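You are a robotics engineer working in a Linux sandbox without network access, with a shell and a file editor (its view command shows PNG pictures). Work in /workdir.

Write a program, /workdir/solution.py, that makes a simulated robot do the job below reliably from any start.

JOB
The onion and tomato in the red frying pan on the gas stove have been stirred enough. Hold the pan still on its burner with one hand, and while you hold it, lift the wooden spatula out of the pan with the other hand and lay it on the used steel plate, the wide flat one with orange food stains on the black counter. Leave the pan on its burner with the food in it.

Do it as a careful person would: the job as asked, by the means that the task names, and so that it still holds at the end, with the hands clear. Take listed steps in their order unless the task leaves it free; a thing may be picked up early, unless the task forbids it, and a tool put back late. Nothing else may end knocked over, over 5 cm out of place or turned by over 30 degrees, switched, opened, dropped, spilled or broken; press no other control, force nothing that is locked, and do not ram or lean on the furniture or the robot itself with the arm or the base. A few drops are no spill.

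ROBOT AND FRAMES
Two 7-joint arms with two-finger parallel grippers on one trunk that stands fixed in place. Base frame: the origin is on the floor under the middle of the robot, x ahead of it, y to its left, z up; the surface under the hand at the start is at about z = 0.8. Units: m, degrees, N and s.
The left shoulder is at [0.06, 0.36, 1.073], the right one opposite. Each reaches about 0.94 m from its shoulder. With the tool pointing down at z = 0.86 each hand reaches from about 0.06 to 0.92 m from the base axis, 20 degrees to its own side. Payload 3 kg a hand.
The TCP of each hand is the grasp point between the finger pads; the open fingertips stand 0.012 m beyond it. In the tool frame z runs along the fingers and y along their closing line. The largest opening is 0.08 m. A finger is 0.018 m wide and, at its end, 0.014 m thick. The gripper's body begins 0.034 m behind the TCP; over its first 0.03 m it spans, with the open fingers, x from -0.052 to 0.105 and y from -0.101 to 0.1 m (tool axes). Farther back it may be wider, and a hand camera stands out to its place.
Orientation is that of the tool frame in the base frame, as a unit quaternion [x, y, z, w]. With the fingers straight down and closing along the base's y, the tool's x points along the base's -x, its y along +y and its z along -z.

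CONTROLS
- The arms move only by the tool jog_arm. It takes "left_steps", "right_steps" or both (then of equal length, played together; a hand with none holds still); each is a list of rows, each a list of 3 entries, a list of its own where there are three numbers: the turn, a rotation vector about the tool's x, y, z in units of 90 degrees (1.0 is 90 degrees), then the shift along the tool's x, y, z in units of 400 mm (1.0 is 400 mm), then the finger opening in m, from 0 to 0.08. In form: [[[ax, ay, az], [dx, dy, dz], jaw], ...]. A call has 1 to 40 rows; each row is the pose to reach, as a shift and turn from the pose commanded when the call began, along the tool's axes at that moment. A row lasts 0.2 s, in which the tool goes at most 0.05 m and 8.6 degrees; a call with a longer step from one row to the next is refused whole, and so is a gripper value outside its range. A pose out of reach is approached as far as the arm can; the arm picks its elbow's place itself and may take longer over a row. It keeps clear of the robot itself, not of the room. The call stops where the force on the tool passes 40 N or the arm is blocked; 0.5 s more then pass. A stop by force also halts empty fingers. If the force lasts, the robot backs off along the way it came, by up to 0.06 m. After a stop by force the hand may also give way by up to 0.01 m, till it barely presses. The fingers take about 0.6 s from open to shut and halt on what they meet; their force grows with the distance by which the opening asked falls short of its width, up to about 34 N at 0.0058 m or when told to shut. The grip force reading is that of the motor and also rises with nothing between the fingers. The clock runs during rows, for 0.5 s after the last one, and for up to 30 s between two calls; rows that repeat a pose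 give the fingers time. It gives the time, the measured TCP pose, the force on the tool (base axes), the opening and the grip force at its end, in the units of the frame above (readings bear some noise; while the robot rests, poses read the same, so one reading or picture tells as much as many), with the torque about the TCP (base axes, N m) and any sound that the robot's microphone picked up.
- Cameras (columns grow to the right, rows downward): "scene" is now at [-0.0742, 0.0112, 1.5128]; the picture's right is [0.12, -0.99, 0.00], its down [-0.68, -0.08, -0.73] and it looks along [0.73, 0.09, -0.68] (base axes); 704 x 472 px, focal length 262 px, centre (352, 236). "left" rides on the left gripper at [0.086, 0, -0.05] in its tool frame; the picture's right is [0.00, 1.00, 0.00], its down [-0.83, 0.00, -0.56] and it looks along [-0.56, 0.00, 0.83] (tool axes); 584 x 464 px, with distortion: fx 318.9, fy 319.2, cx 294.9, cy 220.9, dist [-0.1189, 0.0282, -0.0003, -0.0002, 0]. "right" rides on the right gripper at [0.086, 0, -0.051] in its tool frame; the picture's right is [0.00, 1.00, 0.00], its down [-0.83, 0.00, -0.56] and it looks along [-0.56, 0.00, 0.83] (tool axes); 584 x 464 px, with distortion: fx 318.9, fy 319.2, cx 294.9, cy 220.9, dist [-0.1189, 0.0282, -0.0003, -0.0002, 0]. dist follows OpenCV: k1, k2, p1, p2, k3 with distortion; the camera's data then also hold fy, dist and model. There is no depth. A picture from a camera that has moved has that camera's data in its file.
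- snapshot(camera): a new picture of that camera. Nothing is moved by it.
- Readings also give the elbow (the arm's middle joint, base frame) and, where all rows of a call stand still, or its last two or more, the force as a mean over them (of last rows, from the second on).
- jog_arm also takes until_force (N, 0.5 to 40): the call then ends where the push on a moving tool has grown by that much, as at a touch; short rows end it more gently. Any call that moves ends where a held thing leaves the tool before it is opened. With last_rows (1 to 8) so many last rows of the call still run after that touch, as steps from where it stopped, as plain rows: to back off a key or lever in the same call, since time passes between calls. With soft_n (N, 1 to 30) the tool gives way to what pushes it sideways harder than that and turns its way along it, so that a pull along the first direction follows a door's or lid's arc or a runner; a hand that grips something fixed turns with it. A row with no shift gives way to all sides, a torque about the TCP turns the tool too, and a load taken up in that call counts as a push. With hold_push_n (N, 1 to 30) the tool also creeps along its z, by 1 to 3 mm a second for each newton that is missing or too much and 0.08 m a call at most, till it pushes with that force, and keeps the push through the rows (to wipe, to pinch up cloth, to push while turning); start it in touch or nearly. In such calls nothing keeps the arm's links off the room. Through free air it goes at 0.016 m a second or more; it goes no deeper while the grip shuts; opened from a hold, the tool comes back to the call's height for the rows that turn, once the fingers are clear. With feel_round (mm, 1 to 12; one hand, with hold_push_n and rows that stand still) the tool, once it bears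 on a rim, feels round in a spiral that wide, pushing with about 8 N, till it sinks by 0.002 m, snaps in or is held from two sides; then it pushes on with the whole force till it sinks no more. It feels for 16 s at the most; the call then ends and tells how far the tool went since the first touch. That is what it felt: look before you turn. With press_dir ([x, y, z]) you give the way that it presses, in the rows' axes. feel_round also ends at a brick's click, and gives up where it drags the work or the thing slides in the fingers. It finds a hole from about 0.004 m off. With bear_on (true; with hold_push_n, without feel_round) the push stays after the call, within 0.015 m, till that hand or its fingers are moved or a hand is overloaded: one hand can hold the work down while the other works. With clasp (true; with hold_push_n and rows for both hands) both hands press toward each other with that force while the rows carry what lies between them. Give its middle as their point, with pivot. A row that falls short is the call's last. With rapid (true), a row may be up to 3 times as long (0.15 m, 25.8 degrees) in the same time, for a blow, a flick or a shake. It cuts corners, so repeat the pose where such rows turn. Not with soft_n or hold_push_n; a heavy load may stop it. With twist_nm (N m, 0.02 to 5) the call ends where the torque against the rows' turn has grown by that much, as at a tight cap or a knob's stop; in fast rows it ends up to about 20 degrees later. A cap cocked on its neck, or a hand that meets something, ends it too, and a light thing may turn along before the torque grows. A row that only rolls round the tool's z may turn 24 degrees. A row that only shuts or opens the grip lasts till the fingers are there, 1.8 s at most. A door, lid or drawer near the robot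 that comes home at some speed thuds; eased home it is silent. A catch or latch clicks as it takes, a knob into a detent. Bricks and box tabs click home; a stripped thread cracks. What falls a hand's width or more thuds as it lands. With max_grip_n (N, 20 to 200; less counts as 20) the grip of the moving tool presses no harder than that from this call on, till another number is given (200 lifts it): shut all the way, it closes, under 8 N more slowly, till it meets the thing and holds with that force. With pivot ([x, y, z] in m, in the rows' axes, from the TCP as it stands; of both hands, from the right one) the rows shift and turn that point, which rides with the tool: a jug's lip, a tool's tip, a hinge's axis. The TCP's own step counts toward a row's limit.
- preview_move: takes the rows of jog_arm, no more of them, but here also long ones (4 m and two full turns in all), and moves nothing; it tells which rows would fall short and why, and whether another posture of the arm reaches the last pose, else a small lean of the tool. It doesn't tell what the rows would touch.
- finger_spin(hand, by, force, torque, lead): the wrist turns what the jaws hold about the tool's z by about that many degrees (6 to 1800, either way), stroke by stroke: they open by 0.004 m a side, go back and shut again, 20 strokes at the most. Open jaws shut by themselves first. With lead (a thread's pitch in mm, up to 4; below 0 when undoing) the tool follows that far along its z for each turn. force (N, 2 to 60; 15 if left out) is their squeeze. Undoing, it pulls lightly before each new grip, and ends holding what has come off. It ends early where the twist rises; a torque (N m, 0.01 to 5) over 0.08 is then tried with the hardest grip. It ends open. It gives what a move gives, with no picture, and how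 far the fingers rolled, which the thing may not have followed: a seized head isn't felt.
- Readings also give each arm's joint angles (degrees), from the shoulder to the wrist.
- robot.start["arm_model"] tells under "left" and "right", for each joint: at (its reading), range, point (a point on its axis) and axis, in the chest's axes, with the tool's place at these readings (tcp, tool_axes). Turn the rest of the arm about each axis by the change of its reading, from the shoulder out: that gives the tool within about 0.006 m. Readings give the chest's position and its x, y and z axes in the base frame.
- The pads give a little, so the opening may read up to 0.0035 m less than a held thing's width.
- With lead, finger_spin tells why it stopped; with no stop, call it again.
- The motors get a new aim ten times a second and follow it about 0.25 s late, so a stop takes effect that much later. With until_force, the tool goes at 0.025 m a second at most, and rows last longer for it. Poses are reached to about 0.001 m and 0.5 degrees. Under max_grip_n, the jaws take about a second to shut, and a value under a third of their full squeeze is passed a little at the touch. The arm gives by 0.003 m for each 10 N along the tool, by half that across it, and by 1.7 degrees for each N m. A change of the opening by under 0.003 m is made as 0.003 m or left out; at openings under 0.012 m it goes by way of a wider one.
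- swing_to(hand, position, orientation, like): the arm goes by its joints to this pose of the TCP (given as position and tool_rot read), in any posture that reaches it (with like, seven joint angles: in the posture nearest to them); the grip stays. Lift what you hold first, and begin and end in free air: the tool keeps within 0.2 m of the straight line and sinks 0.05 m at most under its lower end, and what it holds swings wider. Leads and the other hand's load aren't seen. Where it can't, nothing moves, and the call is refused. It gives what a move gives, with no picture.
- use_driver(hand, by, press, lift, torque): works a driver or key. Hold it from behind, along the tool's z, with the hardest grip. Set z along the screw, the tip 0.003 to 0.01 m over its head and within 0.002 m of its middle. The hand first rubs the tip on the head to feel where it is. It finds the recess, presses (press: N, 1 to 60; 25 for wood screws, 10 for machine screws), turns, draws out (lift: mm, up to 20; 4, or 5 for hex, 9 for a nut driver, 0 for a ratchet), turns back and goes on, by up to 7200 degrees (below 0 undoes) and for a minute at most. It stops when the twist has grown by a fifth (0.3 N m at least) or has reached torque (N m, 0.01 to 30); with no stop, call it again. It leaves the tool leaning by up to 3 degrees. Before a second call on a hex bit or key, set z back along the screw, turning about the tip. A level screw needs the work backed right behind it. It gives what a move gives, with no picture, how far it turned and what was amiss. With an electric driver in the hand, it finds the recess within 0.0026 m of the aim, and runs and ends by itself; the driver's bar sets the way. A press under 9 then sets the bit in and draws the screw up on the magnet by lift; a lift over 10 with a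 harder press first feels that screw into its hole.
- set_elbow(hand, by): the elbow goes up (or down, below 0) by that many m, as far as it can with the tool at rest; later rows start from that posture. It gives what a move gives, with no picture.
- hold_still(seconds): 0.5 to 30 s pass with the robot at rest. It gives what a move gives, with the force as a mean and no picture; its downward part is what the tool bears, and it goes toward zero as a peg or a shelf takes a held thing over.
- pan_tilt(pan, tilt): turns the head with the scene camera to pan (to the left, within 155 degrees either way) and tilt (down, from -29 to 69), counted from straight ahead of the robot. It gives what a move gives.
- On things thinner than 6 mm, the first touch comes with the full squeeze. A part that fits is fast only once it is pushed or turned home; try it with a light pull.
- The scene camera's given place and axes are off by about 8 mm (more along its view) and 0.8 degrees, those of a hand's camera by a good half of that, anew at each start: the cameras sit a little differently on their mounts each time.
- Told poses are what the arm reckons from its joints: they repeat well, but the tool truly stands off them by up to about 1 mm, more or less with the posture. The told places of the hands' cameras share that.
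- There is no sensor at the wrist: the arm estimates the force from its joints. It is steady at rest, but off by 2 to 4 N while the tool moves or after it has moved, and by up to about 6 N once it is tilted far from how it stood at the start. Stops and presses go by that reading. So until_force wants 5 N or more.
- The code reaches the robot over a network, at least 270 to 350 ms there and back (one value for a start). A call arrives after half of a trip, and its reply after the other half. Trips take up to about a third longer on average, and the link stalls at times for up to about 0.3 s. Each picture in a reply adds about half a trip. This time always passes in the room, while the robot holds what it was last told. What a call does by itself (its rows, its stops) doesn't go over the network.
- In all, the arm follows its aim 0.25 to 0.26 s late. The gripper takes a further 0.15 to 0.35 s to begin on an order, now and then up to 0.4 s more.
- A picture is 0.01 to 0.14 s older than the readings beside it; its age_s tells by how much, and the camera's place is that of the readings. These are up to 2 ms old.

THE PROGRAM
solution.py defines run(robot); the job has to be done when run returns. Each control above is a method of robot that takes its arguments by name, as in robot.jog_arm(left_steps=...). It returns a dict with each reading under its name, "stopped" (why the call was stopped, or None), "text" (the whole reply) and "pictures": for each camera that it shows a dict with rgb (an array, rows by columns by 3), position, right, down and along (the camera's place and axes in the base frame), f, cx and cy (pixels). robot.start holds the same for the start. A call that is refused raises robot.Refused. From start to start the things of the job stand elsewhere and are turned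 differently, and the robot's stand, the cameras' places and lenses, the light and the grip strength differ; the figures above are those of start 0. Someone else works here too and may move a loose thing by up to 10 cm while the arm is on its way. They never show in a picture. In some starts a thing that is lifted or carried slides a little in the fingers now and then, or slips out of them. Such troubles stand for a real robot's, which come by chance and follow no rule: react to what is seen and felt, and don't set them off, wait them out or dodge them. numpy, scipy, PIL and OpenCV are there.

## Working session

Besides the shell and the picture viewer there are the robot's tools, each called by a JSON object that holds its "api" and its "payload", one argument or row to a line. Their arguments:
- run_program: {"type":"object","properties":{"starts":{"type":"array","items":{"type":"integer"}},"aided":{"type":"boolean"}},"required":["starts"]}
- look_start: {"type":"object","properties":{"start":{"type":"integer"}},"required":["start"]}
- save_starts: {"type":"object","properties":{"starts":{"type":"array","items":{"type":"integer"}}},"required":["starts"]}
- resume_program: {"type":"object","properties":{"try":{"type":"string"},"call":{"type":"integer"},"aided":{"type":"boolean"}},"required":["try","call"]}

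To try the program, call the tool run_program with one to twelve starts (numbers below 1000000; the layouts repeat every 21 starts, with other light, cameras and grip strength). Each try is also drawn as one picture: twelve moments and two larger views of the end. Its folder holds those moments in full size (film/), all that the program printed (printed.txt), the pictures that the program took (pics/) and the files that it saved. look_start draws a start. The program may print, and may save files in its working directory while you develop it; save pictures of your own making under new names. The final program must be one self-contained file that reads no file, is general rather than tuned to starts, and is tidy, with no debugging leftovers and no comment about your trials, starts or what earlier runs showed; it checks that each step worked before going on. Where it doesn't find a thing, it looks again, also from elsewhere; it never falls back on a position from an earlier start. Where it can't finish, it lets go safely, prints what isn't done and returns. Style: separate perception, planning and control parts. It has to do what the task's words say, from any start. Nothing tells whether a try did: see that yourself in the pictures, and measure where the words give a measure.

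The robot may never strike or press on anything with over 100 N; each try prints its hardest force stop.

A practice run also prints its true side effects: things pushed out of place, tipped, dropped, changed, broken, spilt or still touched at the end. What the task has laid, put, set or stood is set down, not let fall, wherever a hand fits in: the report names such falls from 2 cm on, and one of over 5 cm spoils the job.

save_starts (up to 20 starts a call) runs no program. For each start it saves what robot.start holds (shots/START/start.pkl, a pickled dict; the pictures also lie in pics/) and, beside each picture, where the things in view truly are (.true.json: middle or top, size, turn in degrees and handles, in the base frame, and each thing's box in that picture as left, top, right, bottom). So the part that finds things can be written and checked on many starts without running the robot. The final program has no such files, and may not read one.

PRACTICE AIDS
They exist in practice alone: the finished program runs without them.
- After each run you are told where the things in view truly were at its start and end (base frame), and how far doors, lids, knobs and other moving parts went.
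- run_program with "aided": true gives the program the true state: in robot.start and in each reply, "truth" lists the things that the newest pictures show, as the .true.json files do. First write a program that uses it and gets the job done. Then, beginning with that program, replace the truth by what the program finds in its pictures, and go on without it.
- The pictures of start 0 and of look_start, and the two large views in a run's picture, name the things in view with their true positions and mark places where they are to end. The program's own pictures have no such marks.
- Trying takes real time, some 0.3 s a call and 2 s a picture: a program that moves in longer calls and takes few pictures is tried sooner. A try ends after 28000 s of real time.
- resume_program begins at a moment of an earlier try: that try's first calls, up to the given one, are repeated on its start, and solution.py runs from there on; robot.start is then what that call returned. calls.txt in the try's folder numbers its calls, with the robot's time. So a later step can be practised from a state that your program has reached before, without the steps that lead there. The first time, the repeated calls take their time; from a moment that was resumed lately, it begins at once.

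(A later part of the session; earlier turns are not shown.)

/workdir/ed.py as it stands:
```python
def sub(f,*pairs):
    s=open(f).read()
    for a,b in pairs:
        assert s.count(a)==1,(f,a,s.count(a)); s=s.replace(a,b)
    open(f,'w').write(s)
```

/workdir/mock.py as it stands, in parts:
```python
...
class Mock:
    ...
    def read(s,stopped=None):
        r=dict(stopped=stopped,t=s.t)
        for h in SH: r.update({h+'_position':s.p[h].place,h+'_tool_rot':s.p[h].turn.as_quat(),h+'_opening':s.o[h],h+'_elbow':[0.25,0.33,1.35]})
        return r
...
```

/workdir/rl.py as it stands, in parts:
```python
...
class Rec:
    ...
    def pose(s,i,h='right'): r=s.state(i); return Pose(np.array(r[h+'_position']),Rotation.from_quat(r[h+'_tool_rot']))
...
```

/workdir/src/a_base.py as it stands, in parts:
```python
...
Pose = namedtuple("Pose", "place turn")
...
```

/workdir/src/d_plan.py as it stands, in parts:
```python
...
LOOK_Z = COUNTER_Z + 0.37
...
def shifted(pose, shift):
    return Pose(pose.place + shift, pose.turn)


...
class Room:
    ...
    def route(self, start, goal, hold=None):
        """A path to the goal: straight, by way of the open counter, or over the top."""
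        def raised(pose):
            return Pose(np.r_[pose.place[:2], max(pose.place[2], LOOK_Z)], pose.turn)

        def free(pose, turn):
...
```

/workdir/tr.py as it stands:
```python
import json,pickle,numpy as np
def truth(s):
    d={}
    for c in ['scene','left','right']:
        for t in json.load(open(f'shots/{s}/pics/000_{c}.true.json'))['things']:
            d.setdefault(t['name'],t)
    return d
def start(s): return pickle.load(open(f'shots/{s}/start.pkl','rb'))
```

```bash
cd /workdir && cat mock.py && cat mock2.py && cat shim.py && cat rl.py && nproc
```

```text
import sys,glob,numpy as np,time
from tr import truth as truth0, start as start0
G={}
for f in sorted(glob.glob('src/*.py')): exec(compile(open(f).read(),f,'exec'),G)
globals().update({k:v for k,v in G.items() if not k.startswith('__')})
np.set_printoptions(suppress=True,linewidth=200,precision=3)
class Refused(Exception): pass
SH={'left':np.array([0.06,0.36,1.073]),'right':np.array([0.06,-0.36,1.073])}
def reach(h,p):
    z=p.turn.apply(UP); d=p.place-0.207*z-SH[h]; par=d@z; perp=np.linalg.norm(d-par*z)
    return np.hypot(perp-0.088,par)-0.719
class Mock:
    Refused=Refused
    def __init__(s,n,slip=None,move=None,verbose=False):
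        st=start0(n);T=truth0(n); s.v=verbose
        s.p={h:Pose(np.array(st[h+'_position']),Rotation.from_quat(st[h+'_tool_rot'])) for h in SH}; s.o={h:0.08 for h in SH}; s.t=0
        P=T['red frying pan']; s.pan=np.array(P['centre'])-0.087*heading(P['yaw']); s.pan[2]=0.993
        s.handle=Bar(np.r_[s.pan-0.291*heading(-25.)+0.01*UP,-25,5])
        s.sp=Bar(np.r_[s.pan+[-0.203,-0.1,0.04],39,17]); s.plate=np.r_[T['used steel plate']['centre'][:2],0.821]
        s.slip=slip; s.move=move; s.held=None; s.start=s.read(); s.start['pictures']=dict(scene=0,left=0,right=0); s.log=[]; s.short=0; s.mingap=1; s.np=0; s.calls=0
    def read(s,stopped=None):
        r=dict(stopped=stopped,t=s.t)
        for h in SH: r.update({h+'_position':s.p[h].place,h+'_tool_rot':s.p[h].turn.as_quat(),h+'_opening':s.o[h],h+'_elbow':[0.25,0.33,1.35]})
        return r
    def poses(s,h,rows):
        p=s.p[h]; return [Pose(p.place+p.turn.apply(np.array(r[1])*0.4),p.turn*Rotation.from_rotvec(np.array(r[0])*90,degrees=True)) for r in rows]
    def preview_move(s,right_steps):
        s.t+=0.5; s.np+=1
        return dict(text='would fall short' if max(reach('right',p) for p in s.poses('right',right_steps))>0 else 'every row is in reach')
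    def snapshot(s,camera): s.t+=0.8; return dict(pictures={camera:0})
    def pan_tilt(s,pan,tilt): return s.read()
    def jog_arm(s,left_steps=None,right_steps=None,until_force=None):
        h='left' if left_steps else 'right'; rows=left_steps or right_steps; assert len(rows)<=40; s.calls+=1
        P=s.poses(h,rows); s.t+=0.9+0.2*len(rows); st=None
        if h=='right' and s.job.room is not None: s.mingap=min(s.mingap,s.job.room.gap(s.p[h],P,s.job.hold if P[-1].place[2]>0.92 and s.p[h].place[2]>0.92 and level_distance(s.p[h].place,P[-1].place)>0.05 else None))
        for p in P:
            assert np.linalg.norm(p.place-s.p[h].place)<=0.05 and np.degrees((p.turn*s.p[h].turn.inv()).magnitude())<=8.6
            s.short=max(s.short,reach(h,p)); s.p[h]=p
            if h=='right' and s.held is not None:
                e,a=p.turn.apply(s.held); s.sp=Bar(np.r_[p.place+e,bearing(a),np.degrees(np.arcsin(-a[2]))])
                if s.slip is not None and p.place[2]>1.05:
                    s.sp=Bar(np.r_[s.pan[:2]+s.slip[:2],s.slip[2:]]); s.slip=None; s.held=None; s.o[h]=0; return s.read('the held thing left the tool')
                if s.move is not None and level_distance(p.place,s.plate)<0.2 and p.place[2]<0.9: s.plate=s.plate+np.r_[s.move,0]; s.move=None
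        jaw=rows[-1][2]; p=s.p[h]
        if jaw==0 and s.o[h]>0.04:
            if h=='left': s.o[h]=0.03
            else: s.o[h]=0.02; s.held=p.turn.inv().apply([s.sp.end-p.place,s.sp.along]); s.log.append(('grip',np.round([(p.place-s.sp.end)@s.sp.along,np.degrees(np.arcsin(p.turn.apply(UP)@heading(hand_yaw(p))))],3).tolist()))
        elif jaw>0:
            s.o[h]=jaw
            if h=='right' and s.held is not None: s.held=None; s.log.append(('lay',round(float(s.sp.yaw))))
        if s.v: print(round(s.t,1),h,len(rows),p.place-np.r_[s.pan[:2],0],round(hand_yaw(p)),jaw,until_force)
        return s.read()
def go(n,**k):
    m=Mock(n,**k)
    G.update(View=lambda *a:0,calibrate_hand_camera=lambda *a:np.zeros(4),find_pan=lambda *a:m.pan.copy(),find_plate=lambda *a:m.plate.copy(),find_handle=lambda *a:m.handle,find_spatula=lambda *a:m.sp)
    msgs=[]; G['print']=lambda x:msgs.append(x)
    J=globals()['Job']
    class J2(J):
        def __init__(s,r): J.__init__(s,r); r.job=s
    G['Job']=J2
    t=time.time(); G['run'](m)
    print(n,'t',round(m.t),'calls',m.calls,'prev',m.np,'cpu',round(time.time()-t,1),'short',round(m.short,3),'gap',round(m.mingap,3),'plate',(m.plate-m.pan)[:2],m.log,list(dict.fromkeys(x[-45:] for x in msgs if not x.startswith('The spat'))))
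if __name__=='__main__':
    go(13,verbose=True)
    for n in range(21): go(n)
from mock import *
print('back in pan')
for n in (4,7):
  for sl in ([-0.18,-0.105,1.03,39,18],[-0.15,-0.1,1.02,45,20],[-0.13,-0.06,1.003,35,12],[-0.1,-0.17,1.03,70,18],[-0.22,0.0,1.03,10,18]): go(n,slip=np.array(sl))
print('counter')
for n in (4,7):
  for sl in ([-0.284,-0.088,0.804,76,0],[-0.23,-0.1,0.804,95,0],[-0.35,-0.1,0.804,60,0],[-0.45,-0.2,0.804,39,0],[-0.22,0.05,0.804,-120,0],[-0.25,0.05,0.804,200,0],[-0.4,0.1,0.804,-60,0],[-0.3,-0.15,0.804,39,-25],[-0.2,-0.15,0.925,30,0]): print(sl,end=' '); go(n,slip=np.array(sl))
print('plate moves')
for n in (5,13,0,18,2):
  for mv in ([0.1,0],[0,0.1],[0.07,0.07],[0,-0.1]): go(n,move=np.array(mv))


# ---- development shim
import pickle as _pickle, time as _time
_run = run
class _Rec:
    def __init__(s, r):
        s._r = r; s.start = r.start; s.Refused = r.Refused; s.log = [('start', {}, r.start)]
    def __getattr__(s, n):
        f = getattr(s._r, n)
        def g(**k):
            out = f(**k); s.log.append((n, k, out))
            if out.get('stopped'): print('  [%d] t=%s %s' % (len(s.log) - 1, out.get('t'), out['stopped']))
            return out
        return g
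def run(robot):
    r = _Rec(robot)
    try: _run(r)
    finally: _pickle.dump(r.log, open('log.pkl', 'wb'))
from dv import *
np.set_printoptions(suppress=True,linewidth=220,precision=3)
class Rec:
    def __init__(s,name):
        s.name=name; s.L=pickle.load(open(f'runs/{name}/log.pkl','rb')); st=s.L[0][2]; s.m={h:cal(st,h) for h in('left','right')}; s.m['scene']=np.zeros(4)
        s.snaps=[i for i,e in enumerate(s.L) if e[0]=='snapshot']
    def view(s,i):
        n,k,r=s.L[i]; c=k['camera']; v=View(r['pictures'][c],s.m[c]); v.rgb=r['pictures'][c]['rgb']; return v
    def tru(s,i,n):
        for e in s.L[i::-1]:
            for t in e[2].get('truth',[]):
                if t['name'].endswith(n): return t
    def state(s,i):
        for e in s.L[i::-1]:
            if 'right_position' in e[2]: return e[2]
    def pose(s,i,h='right'): r=s.state(i); return Pose(np.array(r[h+'_position']),Rotation.from_quat(r[h+'_tool_rot']))
    def list(s):
        for i,(n,k,r) in enumerate(s.L):
            if n=='jog_arm':
                h='left' if 'left_steps' in k else 'right'
                print(i,r['t'],h,len(k[h+'_steps']),r[h+'_position'],round(hand_yaw(s.pose(i,h))),r[h+'_opening'],r[h+'_grip_force'],r[h+'_wrist_force'],k.get('until_force',''),(r['stopped'] or '')[:60])
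            elif n=='snapshot':
                t=[t for t in r.get('truth',[]) if t['name'].endswith('spatula')]
                x=''
                if t:
                    tb=spat_true(t[0]); p=s.pose(i); d=p.place-tb.end; a=p.turn.inv().apply(tb.along)
                    x=(tb.params,np.array([d@tb.along,d@tb.across,d@tb.normal,np.degrees(np.arctan2(a[2],-a[0]))]))
                print(i,'   snap',k['camera'],x)
            elif n!='start': print(i,'  ',n,r['text'][:100])
    def show(s,idx=None,out='view/a.png',cols=4,size=(440,350)):
        ims=[]
        for i in idx or s.snaps:
            im=s.view(i).rgb[...,::-1].copy(); cv2.putText(im,f'{s.name} {i}',(3,18),0,0.6,(0,255,255),2); ims.append(im)
        sheet(ims,out,cols,size)
2
```

```bash
cd /workdir && python - <<'E'
from ed import sub
sub('src/d_plan.py',
('''        def raised(pose):
            return Pose(np.r_[pose.place[:2], max(pose.place[2], LOOK_Z)], pose.turn)
''','''        def raised(pose):
            return shifted(pose, max(LOOK_Z - pose.place[2], 0.0) * np.array([-0.2, -0.05, 1.0]))
'''))
E
python mock.py | tail -21 | cut -c1-220; python mock2.py | cut -c1-330
```

```text
0 t 54 calls 22 prev 2 cpu 0.2 short 0 gap 0.03 plate [-0.331 -0.227] [('grip', [0.03, 0.0]), ('lay', 60)] []
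1 t 54 calls 22 prev 2 cpu 0.1 short 0 gap 0.03 plate [-0.432 -0.028] [('grip', [0.03, 0.0]), ('lay', 60)] []
2 t 54 calls 22 prev 2 cpu 0.2 short 0 gap 0.03 plate [-0.438 -0.292] [('grip', [0.03, 0.0]), ('lay', 60)] []
3 t 54 calls 22 prev 2 cpu 0.1 short 0 gap 0.03 plate [-0.369 -0.122] [('grip', [0.03, 0.0]), ('lay', 60)] []
4 t 55 calls 22 prev 2 cpu 0.2 short 0 gap 0.03 plate [-0.458 -0.008] [('grip', [0.03, 0.0]), ('lay', 60)] []
5 t 56 calls 22 prev 2 cpu 0.2 short 0 gap 0.03 plate [-0.384  0.109] [('grip', [0.03, 0.0]), ('lay', 60)] []
6 t 54 calls 22 prev 2 cpu 0.1 short 0 gap 0.03 plate [-0.456 -0.061] [('grip', [0.03, 0.0]), ('lay', 60)] []
7 t 54 calls 22 prev 2 cpu 0.2 short 0 gap 0.03 plate [-0.446 -0.063] [('grip', [0.03, 0.0]), ('lay', 60)] []
8 t 54 calls 22 prev 2 cpu 0.1 short 0 gap 0.03 plate [-0.349 -0.208] [('grip', [0.03, 0.0]), ('lay', 60)] []
9 t 55 calls 22 prev 2 cpu 0.2 short 0 gap 0.027 plate [-0.438  0.071] [('grip', [0.03, 0.0]), ('lay', 60)] []
10 t 56 calls 22 prev 2 cpu 0.2 short 0 gap 0.03 plate [-0.428  0.088] [('grip', [0.03, 0.0]), ('lay', 60)] []
11 t 54 calls 22 prev 2 cpu 0.2 short 0 gap 0.03 plate [-0.352 -0.289] [('grip', [0.03, 0.0]), ('lay', 60)] []
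12 t 54 calls 22 prev 2 cpu 0.2 short 0 gap 0.03 plate [-0.366 -0.284] [('grip', [0.03, 0.0]), ('lay', 60)] []
13 t 57 calls 22 prev 2 cpu 0.2 short 0 gap 0.03 plate [-0.409  0.097] [('grip', [0.03, 0.0]), ('lay', 60)] []
14 t 54 calls 22 prev 2 cpu 0.2 short 0 gap 0.03 plate [-0.437 -0.147] [('grip', [0.03, 0.0]), ('lay', 60)] []
15 t 55 calls 22 prev 2 cpu 0.1 short 0 gap 0.03 plate [-0.409  0.046] [('grip', [0.03, 0.0]), ('lay', 60)] []
16 t 55 calls 22 prev 2 cpu 0.2 short 0 gap 0.03 plate [-0.468  0.04 ] [('grip', [0.03, 0.0]), ('lay', 60)] []
17 t 55 calls 22 prev 2 cpu 0.2 short 0 gap 0.03 plate [-0.38   0.028] [('grip', [0.03, 0.0]), ('lay', 60)] []
18 t 54 calls 22 prev 2 cpu 0.1 short 0 gap 0.03 plate [-0.335 -0.075] [('grip', [0.03, 0.0]), ('lay', 60)] []
19 t 54 calls 22 prev 2 cpu 0.2 short 0 gap 0.03 plate [-0.469 -0.234] [('grip', [0.03, 0.0]), ('lay', 60)] []
20 t 54 calls 22 prev 2 cpu 0.2 short 0 gap 0.03 plate [-0.426 -0.269] [('grip', [0.03, 0.0]), ('lay', 60)] []
back in pan
4 t 75 calls 31 prev 4 cpu 0.3 short 0.011 gap 0.023 plate [-0.458 -0.008] [('grip', [0.03, 0.0]), ('grip', [0.03, 4.0]), ('lay', 60)] ['la on the plate: the held thing left the tool']
4 t 76 calls 31 prev 5 cpu 0.3 short 0.041 gap 0.018 plate [-0.458 -0.008] [('grip', [0.03, 0.0]), ('grip', [0.03, 8.0]), ('lay', 60)] ['la on the plate: the held thing left the tool']
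4 t 105 calls 29 prev 79 cpu 2.3 short 0.055 gap 0.03 plate [-0.458 -0.008] [('grip', [0.03, 0.0])] ['la on the plate: the held thing left the tool', 'he spatula lies where the hand cannot take it', ' spatula lies where the hand cannot take it).']
4 t 87 calls 29 prev 37 cpu 1.1 short 0.091 gap 0.03 plate [-0.458 -0.008] [('grip', [0.03, 0.0])] ['la on the plate: the held thing left the tool', 'he spatula lies where the hand cannot take it', ' spatula lies where the hand cannot take it).']
4 t 77 calls 31 prev 5 cpu 0.3 short 0 gap 0.004 plate [-0.458 -0.008] [('grip', [0.03, 0.0]), ('grip', [0.03, 8.0]), ('lay', 60)] ['la on the plate: the held thing left the tool']
7 t 74 calls 31 prev 3 cpu 0.2 short 0 gap 0.027 plate [-0.446 -0.063] [('grip', [0.03, 0.0]), ('grip', [0.03, 0.0]), ('lay', 60)] ['la on the plate: the held thing left the tool']
7 t 74 calls 31 prev 3 cpu 0.2 short 0 gap 0.02 plate [-0.446 -0.063] [('grip', [0.03, 0.0]), ('grip', [0.03, 0.0]), ('lay', 60)] ['la on the plate: the held thing left the tool']
7 t 77 calls 31 prev 5 cpu 0.3 short 0 gap 0.013 plate [-0.446 -0.063] [('grip', [0.03, 0.0]), ('grip', [0.095, 8.0]), ('lay', 60)] ['la on the plate: the held thing left the tool']
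7 t 75 calls 31 prev 3 cpu 0.2 short 0.004 gap 0.008 plate [-0.446 -0.063] [('grip', [0.03, 0.0]), ('grip', [0.03, 0.0]), ('lay', 60)] ['la on the plate: the held thing left the tool']
7 t 75 calls 31 prev 3 cpu 0.2 short 0 gap 0.012 plate [-0.446 -0.063] [('grip', [0.03, 0.0]), ('grip', [0.03, 0.0]), ('lay', 60)] ['la on the plate: the held thing left the tool']
counter
[-0.284, -0.088, 0.804, 76, 0] 4 t 76 calls 31 prev 3 cpu 0.2 short 0 gap 0.011 plate [-0.458 -0.008] [('grip', [0.03, 0.0]), ('grip', [0.03, 0.0]), ('lay', 60)] ['la on the plate: the held thing left the tool']
[-0.23, -0.1, 0.804, 95, 0] 4 t 75 calls 29 prev 1 cpu 0.3 short 0 gap 0.03 plate [-0.458 -0.008] [('grip', [0.03, 0.0])] ['la on the plate: the held thing left the tool', 'he spatula lies where the hand cannot take it', ' spatula lies where the hand cannot take it).']
[-0.35, -0.1, 0.804, 60, 0] 4 t 73 calls 31 prev 3 cpu 0.2 short 0 gap 0.03 plate [-0.458 -0.008] [('grip', [0.03, 0.0]), ('grip', [0.03, 0.0]), ('lay', 60)] ['la on the plate: the held thing left the tool']
[-0.45, -0.2, 0.804, 39, 0] 4 t 73 calls 31 prev 3 cpu 0.2 short 0 gap 0.03 plate [-0.458 -0.008] [('grip', [0.03, 0.0]), ('grip', [0.03, 0.0]), ('lay', 60)] ['la on the plate: the held thing left the tool']
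[-0.22, 0.05, 0.804, -120, 0] 4 t 51 calls 23 prev 1 cpu 0.2 short 0 gap 0.03 plate [-0.458 -0.008] [('grip', [0.03, 0.0])] ['la on the plate: the held thing left the tool', 'late: there is no free way for the right hand', 'ay (there is no free way for the right hand).']
[-0.25, 0.05, 0.804, 200, 0] 4 t 80 calls 31 prev 3 cpu 0.3 short 0 gap -0.001 plate [-0.458 -0.008] [('grip', [0.03, 0.0]), ('grip', [0.095, -16.0]), ('lay', 60)] ['la on the plate: the held thing left the tool']
[-0.4, 0.1, 0.804, -60, 0] 4 t 77 calls 31 prev 3 cpu 0.3 short 0 gap -0.009 plate [-0.458 -0.008] [('grip', [0.03, 0.0]), ('grip', [0.095, -16.0]), ('lay', 60)] ['la on the plate: the held thing left the tool']
[-0.3, -0.15, 0.804, 39, -25] 4 t 73 calls 31 prev 3 cpu 0.2 short 0 gap 0.021 plate [-0.458 -0.008] [('grip', [0.03, 0.0]), ('grip', [0.03, 8.0]), ('lay', 60)] ['la on the plate: the held thing left the tool']
[-0.2, -0.15, 0.925, 30, 0] 4 t 76 calls 31 prev 3 cpu 0.3 short 0 gap 0.011 plate [-0.458 -0.008] [('grip', [0.03, 0.0]), ('grip', [0.03, 0.0]), ('lay', 60)] ['la on the plate: the held thing left the tool']
[-0.284, -0.088, 0.804, 76, 0] 7 t 75 calls 31 prev 3 cpu 0.2 short 0 gap 0.011 plate [-0.446 -0.063] [('grip', [0.03, 0.0]), ('grip', [0.03, 0.0]), ('lay', 60)] ['la on the plate: the held thing left the tool']
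[-0.23, -0.1, 0.804, 95, 0] 7 t 75 calls 29 prev 1 cpu 0.4 short 0 gap 0.03 plate [-0.446 -0.063] [('grip', [0.03, 0.0])] ['la on the plate: the held thing left the tool', 'he spatula lies where the hand cannot take it', ' spatula lies where the hand cannot take it).']
[-0.35, -0.1, 0.804, 60, 0] 7 t 72 calls 31 prev 3 cpu 0.2 short 0 gap 0.03 plate [-0.446 -0.063] [('grip', [0.03, 0.0]), ('grip', [0.03, 0.0]), ('lay', 60)] ['la on the plate: the held thing left the tool']
[-0.45, -0.2, 0.804, 39, 0] 7 t 72 calls 31 prev 3 cpu 0.2 short 0 gap 0.03 plate [-0.446 -0.063] [('grip', [0.03, 0.0]), ('grip', [0.03, 0.0]), ('lay', 60)] ['la on the plate: the held thing left the tool']
[-0.22, 0.05, 0.804, -120, 0] 7 t 50 calls 23 prev 1 cpu 0.2 short 0 gap 0.03 plate [-0.446 -0.063] [('grip', [0.03, 0.0])] ['la on the plate: the held thing left the tool', 'late: there is no free way for the right hand', 'ay (there is no free way for the right hand).']
[-0.25, 0.05, 0.804, 200, 0] 7 t 79 calls 31 prev 3 cpu 0.3 short 0 gap -0.001 plate [-0.446 -0.063] [('grip', [0.03, 0.0]), ('grip', [0.095, -16.0]), ('lay', 60)] ['la on the plate: the held thing left the tool']
[-0.4, 0.1, 0.804, -60, 0] 7 t 77 calls 31 prev 3 cpu 0.3 short 0 gap -0.042 plate [-0.446 -0.063] [('grip', [0.03, 0.0]), ('grip', [0.018, 24.0]), ('lay', 60)] ['la on the plate: the held thing left the tool']
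[-0.3, -0.15, 0.804, 39, -25] 7 t 72 calls 31 prev 3 cpu 0.2 short 0 gap 0.021 plate [-0.446 -0.063] [('grip', [0.03, 0.0]), ('grip', [0.03, 8.0]), ('lay', 60)] ['la on the plate: the held thing left the tool']
[-0.2, -0.15, 0.925, 30, 0] 7 t 75 calls 31 prev 3 cpu 0.2 short 0 gap 0.011 plate [-0.446 -0.063] [('grip', [0.03, 0.0]), ('grip', [0.03, 0.0]), ('lay', 60)] ['la on the plate: the held thing left the tool']
plate moves
5 t 63 calls 25 prev 3 cpu 0.3 short 0 gap 0.03 plate [-0.284  0.109] [('grip', [0.03, 0.0]), ('lay', 60)] []
5 t 64 calls 25 prev 3 cpu 0.3 short 0 gap 0.03 plate [-0.384  0.209] [('grip', [0.03, 0.0]), ('lay', 60)] []
5 t 64 calls 25 prev 3 cpu 0.3 short 0 gap 0.03 plate [-0.314  0.179] [('grip', [0.03, 0.0]), ('lay', 45)] []
5 t 63 calls 25 prev 3 cpu 0.3 short 0 gap 0.03 plate [-0.384  0.009] [('grip', [0.03, 0.0]), ('lay', 60)] []
13 t 64 calls 25 prev 3 cpu 0.3 short 0 gap 0.03 plate [-0.309  0.097] [('grip', [0.03, 0.0]), ('lay', 60)] []
13 t 64 calls 25 prev 3 cpu 0.3 short 0 gap 0.03 plate [-0.409  0.197] [('grip', [0.03, 0.0]), ('lay', 60)] []
13 t 64 calls 25 prev 3 cpu 0.3 short 0 gap 0.03 plate [-0.339  0.167] [('grip', [0.03, 0.0]), ('lay', 60)] []
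13 t 63 calls 25 prev 3 cpu 0.3 short 0 gap 0.03 plate [-0.409 -0.003] [('grip', [0.03, 0.0]), ('lay', 60)] []
0 t 61 calls 25 prev 3 cpu 0.2 short 0 gap 0.013 plate [-0.231 -0.227] [('grip', [0.03, 0.0]), ('lay', 60)] []
0 t 61 calls 25 prev 3 cpu 0.2 short 0 gap 0.03 plate [-0.331 -0.127] [('grip', [0.03, 0.0]), ('lay', 60)] []
0 t 61 calls 25 prev 3 cpu 0.2 short 0 gap 0.03 plate [-0.261 -0.157] [('grip', [0.03, 0.0]), ('lay', 60)] []
0 t 61 calls 25 prev 3 cpu 0.2 short 0 gap 0.03 plate [-0.331 -0.327] [('grip', [0.03, 0.0]), ('lay', 60)] []
18 t 61 calls 25 prev 3 cpu 0.2 short 0 gap 0.017 plate [-0.235 -0.075] [('grip', [0.03, 0.0]), ('lay', 60)] []
18 t 61 calls 25 prev 3 cpu 0.2 short 0 gap 0.03 plate [-0.335  0.025] [('grip', [0.03, 0.0]), ('lay', 60)] []
18 t 61 calls 25 prev 3 cpu 0.2 short 0 gap 0.03 plate [-0.265 -0.005] [('grip', [0.03, 0.0]), ('lay', 60)] []
18 t 61 calls 25 prev 3 cpu 0.2 short 0 gap 0.03 plate [-0.335 -0.175] [('grip', [0.03, 0.0]), ('lay', 60)] []
2 t 61 calls 25 prev 3 cpu 0.2 short 0 gap 0.03 plate [-0.338 -0.292] [('grip', [0.03, 0.0]), ('lay', 60)] []
2 t 61 calls 25 prev 3 cpu 0.2 short 0 gap 0.03 plate [-0.438 -0.192] [('grip', [0.03, 0.0]), ('lay', 60)] []
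2 t 61 calls 25 prev 3 cpu 0.2 short 0 gap 0.03 plate [-0.368 -0.222] [('grip', [0.03, 0.0]), ('lay', 60)] []
2 t 62 calls 25 prev 3 cpu 0.2 short 0 gap 0.03 plate [-0.438 -0.392] [('grip', [0.03, 0.0]), ('lay', 60)] []
```

```bash
cd /workdir && cat src/*.py shim.py > solution.py && python -c "import ast;ast.parse(open('solution.py').read())"
```

```text
(no output)
```

{"api": "run_program", "payload": {
  "starts": [110,113,114,115,116,119,120,121,122,123,125,129]
}}

```text
start 110: the program ran to its end; ended at 63 s after 33 calls; force stops 0; side effects: none; picture: runs/008_start110/film.png
truly, at the start (base frame, m): red frying pan middle [0.749, 0.046, 0.978], turned 155.0 degrees; wooden spatula middle [0.724, -0.011, 0.995], turned 39.0 degrees; used steel plate middle [0.444, 0.118, 0.811], turned 77.0 degrees; steel pot lid middle [0.824, -0.357, 1.074], turned -90.0 degrees; small steel bowl middle [0.721, -0.116, 0.933], turned -90.0 degrees; black cooking pot middle [0.824, -0.357, 1.002], turned -20.0 degrees; right burner knob middle [0.657, -0.344, 0.868], turned to 0.0 degrees (shut 0.0, open 180.0); pan support middle [0.826, -0.34, 0.932], turned -90.0 degrees; left burner knob middle [0.657, 0.0, 0.868], turned to 0.0 degrees (shut 0.0, open 180.0)
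truly, at the end (base frame, m): red frying pan middle [0.749, 0.046, 0.978], turned 155.0 degrees; wooden spatula middle [0.423, 0.084, 0.819], turned 60.0 degrees; used steel plate middle [0.444, 0.118, 0.811], turned 77.0 degrees; left burner knob middle [0.657, 0.0, 0.868], turned to 0.0 degrees (shut 0.0, open 180.0); small steel bowl middle [0.721, -0.116, 0.933], turned -90.0 degrees; pan support middle [0.826, 0.004, 0.932], turned -90.0 degrees; right burner knob middle [0.657, -0.344, 0.868], turned to 0.0 degrees (shut 0.0, open 180.0); steel pot lid middle [0.824, -0.357, 1.074], turned -90.0 degrees; black cooking pot middle [0.824, -0.357, 1.002], turned -20.0 degrees; chilli middle [0.73, 0.35, 0.816], turned -20.0 degrees
truly, parts that move: right burner knob turns from 0 (shut) to 180 (open) degrees: 0 at the start, 0 to 0 on the way, 0 at the end; left burner knob turns from 0 (shut) to 180 (open) degrees: 0 at the start, 0 to 0 on the way, 0 at the end; right vessel cupboard door turns from 0 (shut) to 108 (open) degrees: 0 at the start, 0 to 0 on the way, 0 at the end
The spatula lies on the plate and the pan stands on its burner.

start 113: the program ran to its end; ended at 59 s after 33 calls; force stops 0; side effects: none; picture: runs/008_start113/film.png
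truly, at the start (base frame, m): red frying pan middle [0.799, 0.046, 0.978], turned 155.0 degrees; wooden spatula middle [0.774, -0.011, 0.995], turned 39.0 degrees; used steel plate middle [0.529, -0.199, 0.811], turned 117.0 degrees; steel pot lid middle [0.874, -0.357, 1.074], turned -90.0 degrees; right burner knob middle [0.707, -0.344, 0.868], turned to 0.0 degrees (shut 0.0, open 180.0); black cooking pot middle [0.874, -0.357, 1.002], turned -20.0 degrees; brass burner cap middle [0.876, -0.34, 0.933], turned -90.0 degrees; pan support middle [0.876, -0.34, 0.932], turned -90.0 degrees; small steel bowl middle [0.771, -0.116, 0.933], turned -90.0 degrees; sponge middle [0.61, -0.55, 0.816]; left burner knob middle [0.707, 0.0, 0.868], turned to 0.0 degrees (shut 0.0, open 180.0); green plastic basin middle [0.785, -0.625, 0.856], turned -90.0 degrees
truly, at the end (base frame, m): red frying pan middle [0.799, 0.046, 0.978], turned 155.0 degrees; wooden spatula middle [0.509, -0.23, 0.819], turned 61.0 degrees; used steel plate middle [0.529, -0.199, 0.811], turned 117.0 degrees; left burner knob middle [0.707, 0.0, 0.868], turned to 0.0 degrees (shut 0.0, open 180.0); small steel bowl middle [0.771, -0.116, 0.933], turned -90.0 degrees; pan support middle [0.876, 0.004, 0.932], turned -90.0 degrees; right burner knob middle [0.707, -0.344, 0.868], turned to 0.0 degrees (shut 0.0, open 180.0); steel pot lid middle [0.874, -0.357, 1.074], turned -90.0 degrees; black cooking pot middle [0.874, -0.357, 1.002], turned -20.0 degrees; chilli middle [0.78, 0.35, 0.816], turned -20.0 degrees
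truly, parts that move: right burner knob turns from 0 (shut) to 180 (open) degrees: 0 at the start, 0 to 0 on the way, 0 at the end; left burner knob turns from 0 (shut) to 180 (open) degrees: 0 at the start, 0 to 0 on the way, 0 at the end
The spatula lies on the plate and the pan stands on its burner.

start 114: the program ran to its end; ended at 61 s after 33 calls; force stops 0; side effects: none; picture: runs/008_start114/film.png
truly, at the start (base frame, m): red frying pan middle [0.749, 0.046, 0.978], turned 155.0 degrees; wooden spatula middle [0.724, -0.011, 0.995], turned 39.0 degrees; used steel plate middle [0.39, 0.08, 0.811], turned -127.0 degrees; small steel bowl middle [0.721, -0.116, 0.933], turned -90.0 degrees; chilli middle [0.73, 0.35, 0.816], turned -20.0 degrees; left burner knob middle [0.657, 0.0, 0.868], turned to 0.0 degrees (shut 0.0, open 180.0); chilli middle [0.745, 0.385, 0.816], turned -14.0 degrees; pan support middle [0.826, 0.004, 0.932], turned -90.0 degrees; yellow chopping board middle [0.8, 0.324, 0.804], turned -102.0 degrees; steel pot lid middle [0.824, -0.357, 1.074], turned -90.0 degrees; right burner knob middle [0.657, -0.344, 0.868], turned to 0.0 degrees (shut 0.0, open 180.0); black cooking pot middle [0.824, -0.357, 1.002], turned -20.0 degrees; garlic bulb middle [0.88, 0.375, 0.83], turned -90.0 degrees
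truly, at the end (base frame, m): red frying pan middle [0.749, 0.046, 0.978], turned 155.0 degrees; wooden spatula middle [0.37, 0.047, 0.819], turned 61.0 degrees; used steel plate middle [0.39, 0.08, 0.811], turned -127.0 degrees; left burner knob middle [0.657, 0.0, 0.868], turned to 0.0 degrees (shut 0.0, open 180.0); small steel bowl middle [0.721, -0.116, 0.933], turned -90.0 degrees; pan support middle [0.826, 0.004, 0.932], turned -90.0 degrees; right burner knob middle [0.657, -0.344, 0.868], turned to 0.0 degrees (shut 0.0, open 180.0); steel pot lid middle [0.824, -0.357, 1.074], turned -90.0 degrees; black cooking pot middle [0.824, -0.357, 1.002], turned -20.0 degrees; chilli middle [0.73, 0.35, 0.816], turned -20.0 degrees
truly, parts that move: left burner knob turns from 0 (shut) to 180 (open) degrees: 0 at the start, 0 to 0 on the way, 0 at the end; right burner knob turns from 0 (shut) to 180 (open) degrees: 0 at the start, 0 to 0 on the way, 0 at the end; right vessel cupboard door turns from 0 (shut) to 108 (open) degrees: 0 at the start, 0 to 0 on the way, 0 at the end
The spatula lies on the plate and the pan stands on its burner.

start 115: the program ran to its end; ended at 63 s after 34 calls; force stops 0; side effects: none; picture: runs/008_start115/film.png
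truly, at the start (base frame, m): red frying pan middle [0.749, 0.046, 0.978], turned 155.0 degrees; wooden spatula middle [0.724, -0.011, 0.995], turned 39.0 degrees; used steel plate middle [0.4, 0.097, 0.811], turned -1.0 degrees; steel pot lid middle [0.824, -0.357, 1.074], turned -90.0 degrees; small steel bowl middle [0.721, -0.116, 0.933], turned -90.0 degrees; black cooking pot middle [0.824, -0.357, 1.002], turned -20.0 degrees; pan support middle [0.826, -0.34, 0.932], turned -90.0 degrees; left burner knob middle [0.657, 0.0, 0.868], turned to 0.0 degrees (shut 0.0, open 180.0); pan support middle [0.826, 0.004, 0.932], turned -90.0 degrees; right burner knob middle [0.657, -0.344, 0.868], turned to 0.0 degrees (shut 0.0, open 180.0); chilli middle [0.73, 0.35, 0.816], turned -20.0 degrees; chilli middle [0.745, 0.385, 0.816], turned -14.0 degrees; yellow chopping board middle [0.8, 0.324, 0.804], turned -102.0 degrees
truly, at the end (base frame, m): red frying pan middle [0.748, 0.045, 0.978], turned 155.0 degrees; wooden spatula middle [0.381, 0.063, 0.819], turned 60.0 degrees; used steel plate middle [0.4, 0.097, 0.811], turned -1.0 degrees; left burner knob middle [0.657, 0.0, 0.868], turned to 0.0 degrees (shut 0.0, open 180.0); small steel bowl middle [0.721, -0.116, 0.933], turned -90.0 degrees; pan support middle [0.826, 0.004, 0.932], turned -90.0 degrees; right burner knob middle [0.657, -0.344, 0.868], turned to 0.0 degrees (shut 0.0, open 180.0); steel pot lid middle [0.824, -0.357, 1.074], turned -90.0 degrees; black cooking pot middle [0.824, -0.357, 1.002], turned -20.0 degrees; chilli middle [0.73, 0.35, 0.816], turned -20.0 degrees
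truly, parts that move: left burner knob turns from 0 (shut) to 180 (open) degrees: 0 at the start, 0 to 0 on the way, 0 at the end; right burner knob turns from 0 (shut) to 180 (open) degrees: 0 at the start, 0 to 0 on the way, 0 at the end; right vessel cupboard door turns from 0 (shut) to 108 (open) degrees: 0 at the start, 0 to 0 on the way, 0 at the end
  [25] t=47.0 stopped in row 7 (right hand): the force on the tool changed by as much as was asked; the commanded pose now lies on the row's line, as far along as the tool got
The spatula lies on the plate and the pan stands on its burner.

start 116: the program ran to its end; ended at 63 s after 34 calls; force stops 0; side effects: none; picture: runs/008_start116/film.png
truly, at the start (base frame, m): red frying pan middle [0.799, 0.146, 0.978], turned 155.0 degrees; wooden spatula middle [0.774, 0.089, 0.995], turned 39.0 degrees; used steel plate middle [0.526, -0.18, 0.811], turned 161.0 degrees; right burner knob middle [0.707, -0.244, 0.868], turned to 0.0 degrees (shut 0.0, open 180.0); steel pot lid middle [0.874, -0.257, 1.074], turned -90.0 degrees; black cooking pot middle [0.874, -0.257, 1.002], turned -20.0 degrees; small steel bowl middle [0.771, -0.016, 0.933], turned -90.0 degrees; brass burner cap middle [0.876, -0.24, 0.933], turned -90.0 degrees; pan support middle [0.876, -0.24, 0.932], turned -90.0 degrees; sponge middle [0.61, -0.45, 0.816]; left burner knob middle [0.707, 0.1, 0.868], turned to 0.0 degrees (shut 0.0, open 180.0)
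truly, at the end (base frame, m): red frying pan middle [0.798, 0.147, 0.978], turned 155.0 degrees; wooden spatula middle [0.506, -0.213, 0.819], turned 60.0 degrees; used steel plate middle [0.526, -0.18, 0.811], turned 161.0 degrees; left burner knob middle [0.707, 0.1, 0.868], turned to 0.0 degrees (shut 0.0, open 180.0); small steel bowl middle [0.771, -0.016, 0.933], turned -90.0 degrees; pan support middle [0.876, 0.104, 0.932], turned -90.0 degrees; right burner knob middle [0.707, -0.244, 0.868], turned to 0.0 degrees (shut 0.0, open 180.0); steel pot lid middle [0.874, -0.257, 1.074], turned -90.0 degrees; black cooking pot middle [0.874, -0.257, 1.002], turned -20.0 degrees; chilli middle [0.78, 0.45, 0.816], turned -20.0 degrees
truly, parts that move: right burner knob turns from 0 (shut) to 180 (open) degrees: 0 at the start, 0 to 0 on the way, 0 at the end; left burner knob turns from 0 (shut) to 180 (open) degrees: 0 at the start, 0 to 0 on the way, 0 at the end
  [25] t=46.3 stopped in row 7 (right hand): the force on the tool changed by as much as was asked; the commanded pose now lies on the row's line, as far along as the tool got
The spatula lies on the plate and the pan stands on its burner.

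start 119: the program ran to its end; ended at 57 s after 33 calls; force stops 0; side effects: none; picture: runs/008_start119/film.png
truly, at the start (base frame, m): red frying pan middle [0.799, 0.096, 0.978], turned 155.0 degrees; wooden spatula middle [0.774, 0.039, 0.995], turned 39.0 degrees; used steel plate middle [0.441, -0.088, 0.811], turned -103.0 degrees; steel pot lid middle [0.874, -0.307, 1.074], turned -90.0 degrees; small steel bowl middle [0.771, -0.066, 0.933], turned -90.0 degrees; black cooking pot middle [0.874, -0.307, 1.002], turned -20.0 degrees; right burner knob middle [0.707, -0.294, 0.868], turned to 0.0 degrees (shut 0.0, open 180.0); brass burner cap middle [0.876, -0.29, 0.933], turned -90.0 degrees; pan support middle [0.876, -0.29, 0.932], turned -90.0 degrees; left burner knob middle [0.707, 0.05, 0.868], turned to 0.0 degrees (shut 0.0, open 180.0)
truly, at the end (base frame, m): red frying pan middle [0.799, 0.096, 0.978], turned 155.0 degrees; wooden spatula middle [0.422, -0.122, 0.819], turned 59.0 degrees; used steel plate middle [0.441, -0.088, 0.811], turned -103.0 degrees; left burner knob middle [0.707, 0.05, 0.868], turned to 0.0 degrees (shut 0.0, open 180.0); small steel bowl middle [0.771, -0.066, 0.933], turned -90.0 degrees; pan support middle [0.876, 0.054, 0.932], turned -90.0 degrees; right burner knob middle [0.707, -0.294, 0.868], turned to 0.0 degrees (shut 0.0, open 180.0); steel pot lid middle [0.874, -0.307, 1.074], turned -90.0 degrees; black cooking pot middle [0.874, -0.307, 1.002], turned -20.0 degrees; chilli middle [0.78, 0.4, 0.816], turned -20.0 degrees
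truly, parts that move: right burner knob turns from 0 (shut) to 180 (open) degrees: 0 at the start, 0 to 0 on the way, 0 at the end; left burner knob turns from 0 (shut) to 180 (open) degrees: 0 at the start, 0 to 0 on the way, 0 at the end
The spatula lies on the plate and the pan stands on its burner.

start 120: the program ran to its end; ended at 57 s after 33 calls; force stops 0; side effects: none; picture: runs/008_start120/film.png
truly, at the start (base frame, m): red frying pan middle [0.749, 0.096, 0.978], turned 155.0 degrees; wooden spatula middle [0.724, 0.039, 0.995], turned 39.0 degrees; used steel plate middle [0.419, 0.105, 0.811], turned 145.0 degrees; steel pot lid middle [0.824, -0.307, 1.074], turned -90.0 degrees; small steel bowl middle [0.721, -0.066, 0.933], turned -90.0 degrees; black cooking pot middle [0.824, -0.307, 1.002], turned -20.0 degrees; right burner knob middle [0.657, -0.294, 0.868], turned to 0.0 degrees (shut 0.0, open 180.0); pan support middle [0.826, -0.29, 0.932], turned -90.0 degrees; left burner knob middle [0.657, 0.05, 0.868], turned to 0.0 degrees (shut 0.0, open 180.0); chilli middle [0.73, 0.4, 0.816], turned -20.0 degrees; chilli middle [0.745, 0.435, 0.816], turned -14.0 degrees; pan support middle [0.826, 0.054, 0.932], turned -90.0 degrees
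truly, at the end (base frame, m): red frying pan middle [0.749, 0.095, 0.978], turned 155.0 degrees; wooden spatula middle [0.401, 0.072, 0.819], turned 59.0 degrees; used steel plate middle [0.419, 0.105, 0.811], turned 145.0 degrees; left burner knob middle [0.657, 0.05, 0.868], turned to 0.0 degrees (shut 0.0, open 180.0); small steel bowl middle [0.721, -0.066, 0.933], turned -90.0 degrees; pan support middle [0.826, 0.054, 0.932], turned -90.0 degrees; right burner knob middle [0.657, -0.294, 0.868], turned to 0.0 degrees (shut 0.0, open 180.0); steel pot lid middle [0.824, -0.307, 1.074], turned -90.0 degrees; black cooking pot middle [0.824, -0.307, 1.002], turned -20.0 degrees; chilli middle [0.73, 0.4, 0.816], turned -20.0 degrees
truly, parts that move: right burner knob turns from 0 (shut) to 180 (open) degrees: 0 at the start, 0 to 0 on the way, 0 at the end; left burner knob turns from 0 (shut) to 180 (open) degrees: 0 at the start, 0 to 0 on the way, 0 at the end; right vessel cupboard door turns from 0 (shut) to 108 (open) degrees: 0 at the start, 0 to 0 on the way, 0 at the end
The spatula lies on the plate and the pan stands on its burner.

start 121: the program ran to its end; ended at 93 s after 51 calls; force stops 0; side effects: none; picture: runs/008_start121/film.png
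truly, at the start (base frame, m): red frying pan middle [0.749, 0.046, 0.978], turned 155.0 degrees; wooden spatula middle [0.724, -0.011, 0.995], turned 39.0 degrees; used steel plate middle [0.36, 0.049, 0.811], turned 180.0 degrees; steel pot lid middle [0.824, -0.357, 1.074], turned -90.0 degrees; black cooking pot middle [0.824, -0.357, 1.002], turned -20.0 degrees; right burner knob middle [0.657, -0.344, 0.868], turned to 0.0 degrees (shut 0.0, open 180.0); small steel bowl middle [0.721, -0.116, 0.933], turned -90.0 degrees; pan support middle [0.826, -0.34, 0.932], turned -90.0 degrees; chilli middle [0.73, 0.35, 0.816], turned -20.0 degrees; chilli middle [0.745, 0.385, 0.816], turned -14.0 degrees; lid middle [0.93, 0.58, 1.067], turned -80.0 degrees; yellow chopping board middle [0.8, 0.324, 0.804], turned -102.0 degrees
truly, at the end (base frame, m): red frying pan middle [0.748, 0.046, 0.978], turned 155.0 degrees; wooden spatula middle [0.34, 0.018, 0.819], turned 61.0 degrees; used steel plate middle [0.36, 0.049, 0.811], turned 180.0 degrees; small steel bowl middle [0.721, -0.116, 0.933], turned -90.0 degrees; steel pot lid middle [0.824, -0.357, 1.074], turned -90.0 degrees; black cooking pot middle [0.824, -0.357, 1.002], turned -20.0 degrees; left burner knob middle [0.657, 0.0, 0.868], turned to 0.0 degrees (shut 0.0, open 180.0); pan support middle [0.826, 0.004, 0.932], turned -90.0 degrees; pan support middle [0.826, -0.34, 0.932], turned -90.0 degrees; right burner knob middle [0.657, -0.344, 0.868], turned to 0.0 degrees (shut 0.0, open 180.0); chilli middle [0.73, 0.35, 0.816], turned -20.0 degrees
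truly, parts that move: right burner knob turns from 0 (shut) to 180 (open) degrees: 0 at the start, 0 to 0 on the way, 0 at the end; left burner knob turns from 0 (shut) to 180 (open) degrees: 0 at the start, 0 to 0 on the way, 0 at the end; right vessel cupboard door turns from 0 (shut) to 108 (open) degrees: 0 at the start, 0 to 0 on the way, 0 at the end
Trying again to lay the spatula on the plate: the spatula was not seen on the plate
Trying again to lay the spatula on the plate: the spatula is no longer where it was
Trying again to lay the spatula on the plate: there is no free way for the right hand
Trying again to lay the spatula on the plate: there is no free way for the right hand
Trying again to lay the spatula on the plate: the spatula is no longer where it was
Trying again to lay the spatula on the plate: there is no free way for the right hand
Not done: lay the spatula on the plate, take the hands away (there is no free way for the right hand).

start 122: the program ran to its end; ended at 60 s after 33 calls; force stops 0; side effects: none; picture: runs/008_start122/film.png
truly, at the start (base frame, m): red frying pan middle [0.749, 0.046, 0.978], turned 155.0 degrees; wooden spatula middle [0.724, -0.011, 0.995], turned 39.0 degrees; used steel plate middle [0.448, 0.037, 0.811], turned -92.0 degrees; small steel bowl middle [0.721, -0.116, 0.933], turned -90.0 degrees; right burner knob middle [0.657, -0.344, 0.868], turned to 0.0 degrees (shut 0.0, open 180.0); steel pot lid middle [0.824, -0.357, 1.074], turned -90.0 degrees; black cooking pot middle [0.824, -0.357, 1.002], turned -20.0 degrees; left burner knob middle [0.657, 0.0, 0.868], turned to 0.0 degrees (shut 0.0, open 180.0); brass burner cap middle [0.826, -0.34, 0.933], turned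 -90.0 degrees; pan support middle [0.826, -0.34, 0.932], turned -90.0 degrees; pan support middle [0.826, 0.004, 0.932], turned -90.0 degrees
truly, at the end (base frame, m): red frying pan middle [0.748, 0.045, 0.978], turned 155.0 degrees; wooden spatula middle [0.427, 0.004, 0.819], turned 61.0 degrees; used steel plate middle [0.448, 0.037, 0.811], turned -92.0 degrees; left burner knob middle [0.657, 0.0, 0.868], turned to 0.0 degrees (shut 0.0, open 180.0); small steel bowl middle [0.721, -0.116, 0.933], turned -90.0 degrees; pan support middle [0.826, 0.004, 0.932], turned -90.0 degrees; right burner knob middle [0.657, -0.344, 0.868], turned to 0.0 degrees (shut 0.0, open 180.0); steel pot lid middle [0.824, -0.357, 1.074], turned -90.0 degrees; black cooking pot middle [0.824, -0.357, 1.002], turned -20.0 degrees; chilli middle [0.73, 0.35, 0.816], turned -20.0 degrees
truly, parts that move: right burner knob turns from 0 (shut) to 180 (open) degrees: 0 at the start, 0 to 0 on the way, 0 at the end; left burner knob turns from 0 (shut) to 180 (open) degrees: 0 at the start, 0 to 0 on the way, 0 at the end; right vessel cupboard door turns from 0 (shut) to 108 (open) degrees: 0 at the start, 0 to 0 on the way, 0 at the end
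The spatula lies on the plate and the pan stands on its burner.

start 123: the program ran to its end; ended at 59 s after 33 calls; force stops 0; side effects: none; picture: runs/008_start123/film.png
truly, at the start (base frame, m): red frying pan middle [0.799, 0.096, 0.978], turned 155.0 degrees; wooden spatula middle [0.774, 0.039, 0.995], turned 39.0 degrees; used steel plate middle [0.543, -0.016, 0.811], turned -41.0 degrees; steel pot lid middle [0.874, -0.307, 1.074], turned -90.0 degrees; black cooking pot middle [0.874, -0.307, 1.002], turned -20.0 degrees; right burner knob middle [0.707, -0.294, 0.868], turned to 0.0 degrees (shut 0.0, open 180.0); left burner knob middle [0.707, 0.05, 0.868], turned to 0.0 degrees (shut 0.0, open 180.0); pan support middle [0.876, -0.29, 0.932], turned -90.0 degrees; small steel bowl middle [0.771, -0.066, 0.933], turned -90.0 degrees; pan support middle [0.876, 0.054, 0.932], turned -90.0 degrees; chilli middle [0.78, 0.4, 0.816], turned -20.0 degrees; chilli middle [0.795, 0.435, 0.816], turned -14.0 degrees; yellow chopping board middle [0.85, 0.374, 0.804], turned -102.0 degrees
truly, at the end (base frame, m): red frying pan middle [0.799, 0.095, 0.978], turned 155.0 degrees; wooden spatula middle [0.524, -0.05, 0.819], turned 60.0 degrees; used steel plate middle [0.543, -0.016, 0.811], turned -41.0 degrees; left burner knob middle [0.707, 0.05, 0.868], turned to 0.0 degrees (shut 0.0, open 180.0); small steel bowl middle [0.771, -0.066, 0.933], turned -90.0 degrees; right burner knob middle [0.707, -0.294, 0.868], turned to 0.0 degrees (shut 0.0, open 180.0); pan support middle [0.876, 0.054, 0.932], turned -90.0 degrees; steel pot lid middle [0.874, -0.307, 1.074], turned -90.0 degrees; black cooking pot middle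 [0.874, -0.307, 1.002], turned -20.0 degrees; chilli middle [0.78, 0.4, 0.816], turned -20.0 degrees
truly, parts that move: right burner knob turns from 0 (shut) to 180 (open) degrees: 0 at the start, 0 to 0 on the way, 0 at the end; left burner knob turns from 0 (shut) to 180 (open) degrees: 0 at the start, 0 to 0 on the way, 0 at the end; right vessel cupboard door turns from 0 (shut) to 108 (open) degrees: 0 at the start, 0 to 0 on the way, 0 at the end
The spatula lies on the plate and the pan stands on its burner.

start 125: the program ran to its end; ended at 58 s after 33 calls; force stops 0; side effects: none; picture: runs/008_start125/film.png
truly, at the start (base frame, m): red frying pan middle [0.799, 0.096, 0.978], turned 155.0 degrees; wooden spatula middle [0.774, 0.039, 0.995], turned 39.0 degrees; used steel plate middle [0.452, -0.21, 0.811], turned 131.0 degrees; steel pot lid middle [0.874, -0.307, 1.074], turned -90.0 degrees; right burner knob middle [0.707, -0.294, 0.868], turned to 0.0 degrees (shut 0.0, open 180.0); left burner knob middle [0.707, 0.05, 0.868], turned to 0.0 degrees (shut 0.0, open 180.0); black cooking pot middle [0.874, -0.307, 1.002], turned -20.0 degrees
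truly, at the end (base frame, m): red frying pan middle [0.799, 0.096, 0.978], turned 155.0 degrees; wooden spatula middle [0.433, -0.242, 0.819], turned 60.0 degrees; used steel plate middle [0.452, -0.21, 0.811], turned 131.0 degrees; left burner knob middle [0.707, 0.05, 0.868], turned to 0.0 degrees (shut 0.0, open 180.0); small steel bowl middle [0.771, -0.066, 0.933], turned -90.0 degrees; pan support middle [0.876, 0.054, 0.932], turned -90.0 degrees; right burner knob middle [0.707, -0.294, 0.868], turned to 0.0 degrees (shut 0.0, open 180.0); steel pot lid middle [0.874, -0.307, 1.074], turned -90.0 degrees; black cooking pot middle [0.874, -0.307, 1.002], turned -20.0 degrees; chilli middle [0.78, 0.4, 0.816], turned -20.0 degrees
truly, parts that move: right burner knob turns from 0 (shut) to 180 (open) degrees: 0 at the start, 0 to 0 on the way, 0 at the end; left burner knob turns from 0 (shut) to 180 (open) degrees: 0 at the start, 0 to 0 on the way, 0 at the end
The spatula lies on the plate and the pan stands on its burner.

start 129: the program ran to its end; ended at 57 s after 33 calls; force stops 0; side effects: none; picture: runs/008_start129/film.png
truly, at the start (base frame, m): red frying pan middle [0.749, 0.046, 0.978], turned 155.0 degrees; wooden spatula middle [0.724, -0.011, 0.995], turned 39.0 degrees; used steel plate middle [0.459, -0.113, 0.811], turned -11.0 degrees; pan support middle [0.826, 0.004, 0.932], turned -90.0 degrees; left burner knob middle [0.657, 0.0, 0.868], turned to 0.0 degrees (shut 0.0, open 180.0); chilli middle [0.73, 0.35, 0.816], turned -20.0 degrees; small steel bowl middle [0.721, -0.116, 0.933], turned -90.0 degrees; steel pot lid middle [0.824, -0.357, 1.074], turned -90.0 degrees; chilli middle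 [0.745, 0.385, 0.816], turned -14.0 degrees; yellow chopping board middle [0.8, 0.324, 0.804], turned -102.0 degrees; right burner knob middle [0.657, -0.344, 0.868], turned to 0.0 degrees (shut 0.0, open 180.0); black cooking pot middle [0.824, -0.357, 1.002], turned -20.0 degrees; garlic bulb middle [0.88, 0.375, 0.83], turned -90.0 degrees
truly, at the end (base frame, m): red frying pan middle [0.748, 0.045, 0.978], turned 155.0 degrees; wooden spatula middle [0.439, -0.147, 0.819], turned 60.0 degrees; used steel plate middle [0.459, -0.113, 0.811], turned -11.0 degrees; left burner knob middle [0.657, 0.0, 0.868], turned to 0.0 degrees (shut 0.0, open 180.0); small steel bowl middle [0.721, -0.116, 0.933], turned -90.0 degrees; pan support middle [0.826, 0.004, 0.932], turned -90.0 degrees; right burner knob middle [0.657, -0.344, 0.868], turned to 0.0 degrees (shut 0.0, open 180.0); steel pot lid middle [0.824, -0.357, 1.074], turned -90.0 degrees; black cooking pot middle [0.824, -0.357, 1.002], turned -20.0 degrees; chilli middle [0.73, 0.35, 0.816], turned -20.0 degrees
truly, parts that move: left burner knob turns from 0 (shut) to 180 (open) degrees: 0 at the start, 0 to 0 on the way, 0 at the end; right burner knob turns from 0 (shut) to 180 (open) degrees: 0 at the start, 0 to 0 on the way, 0 at the end
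The spatula lies on the plate and the pan stands on its burner.
```

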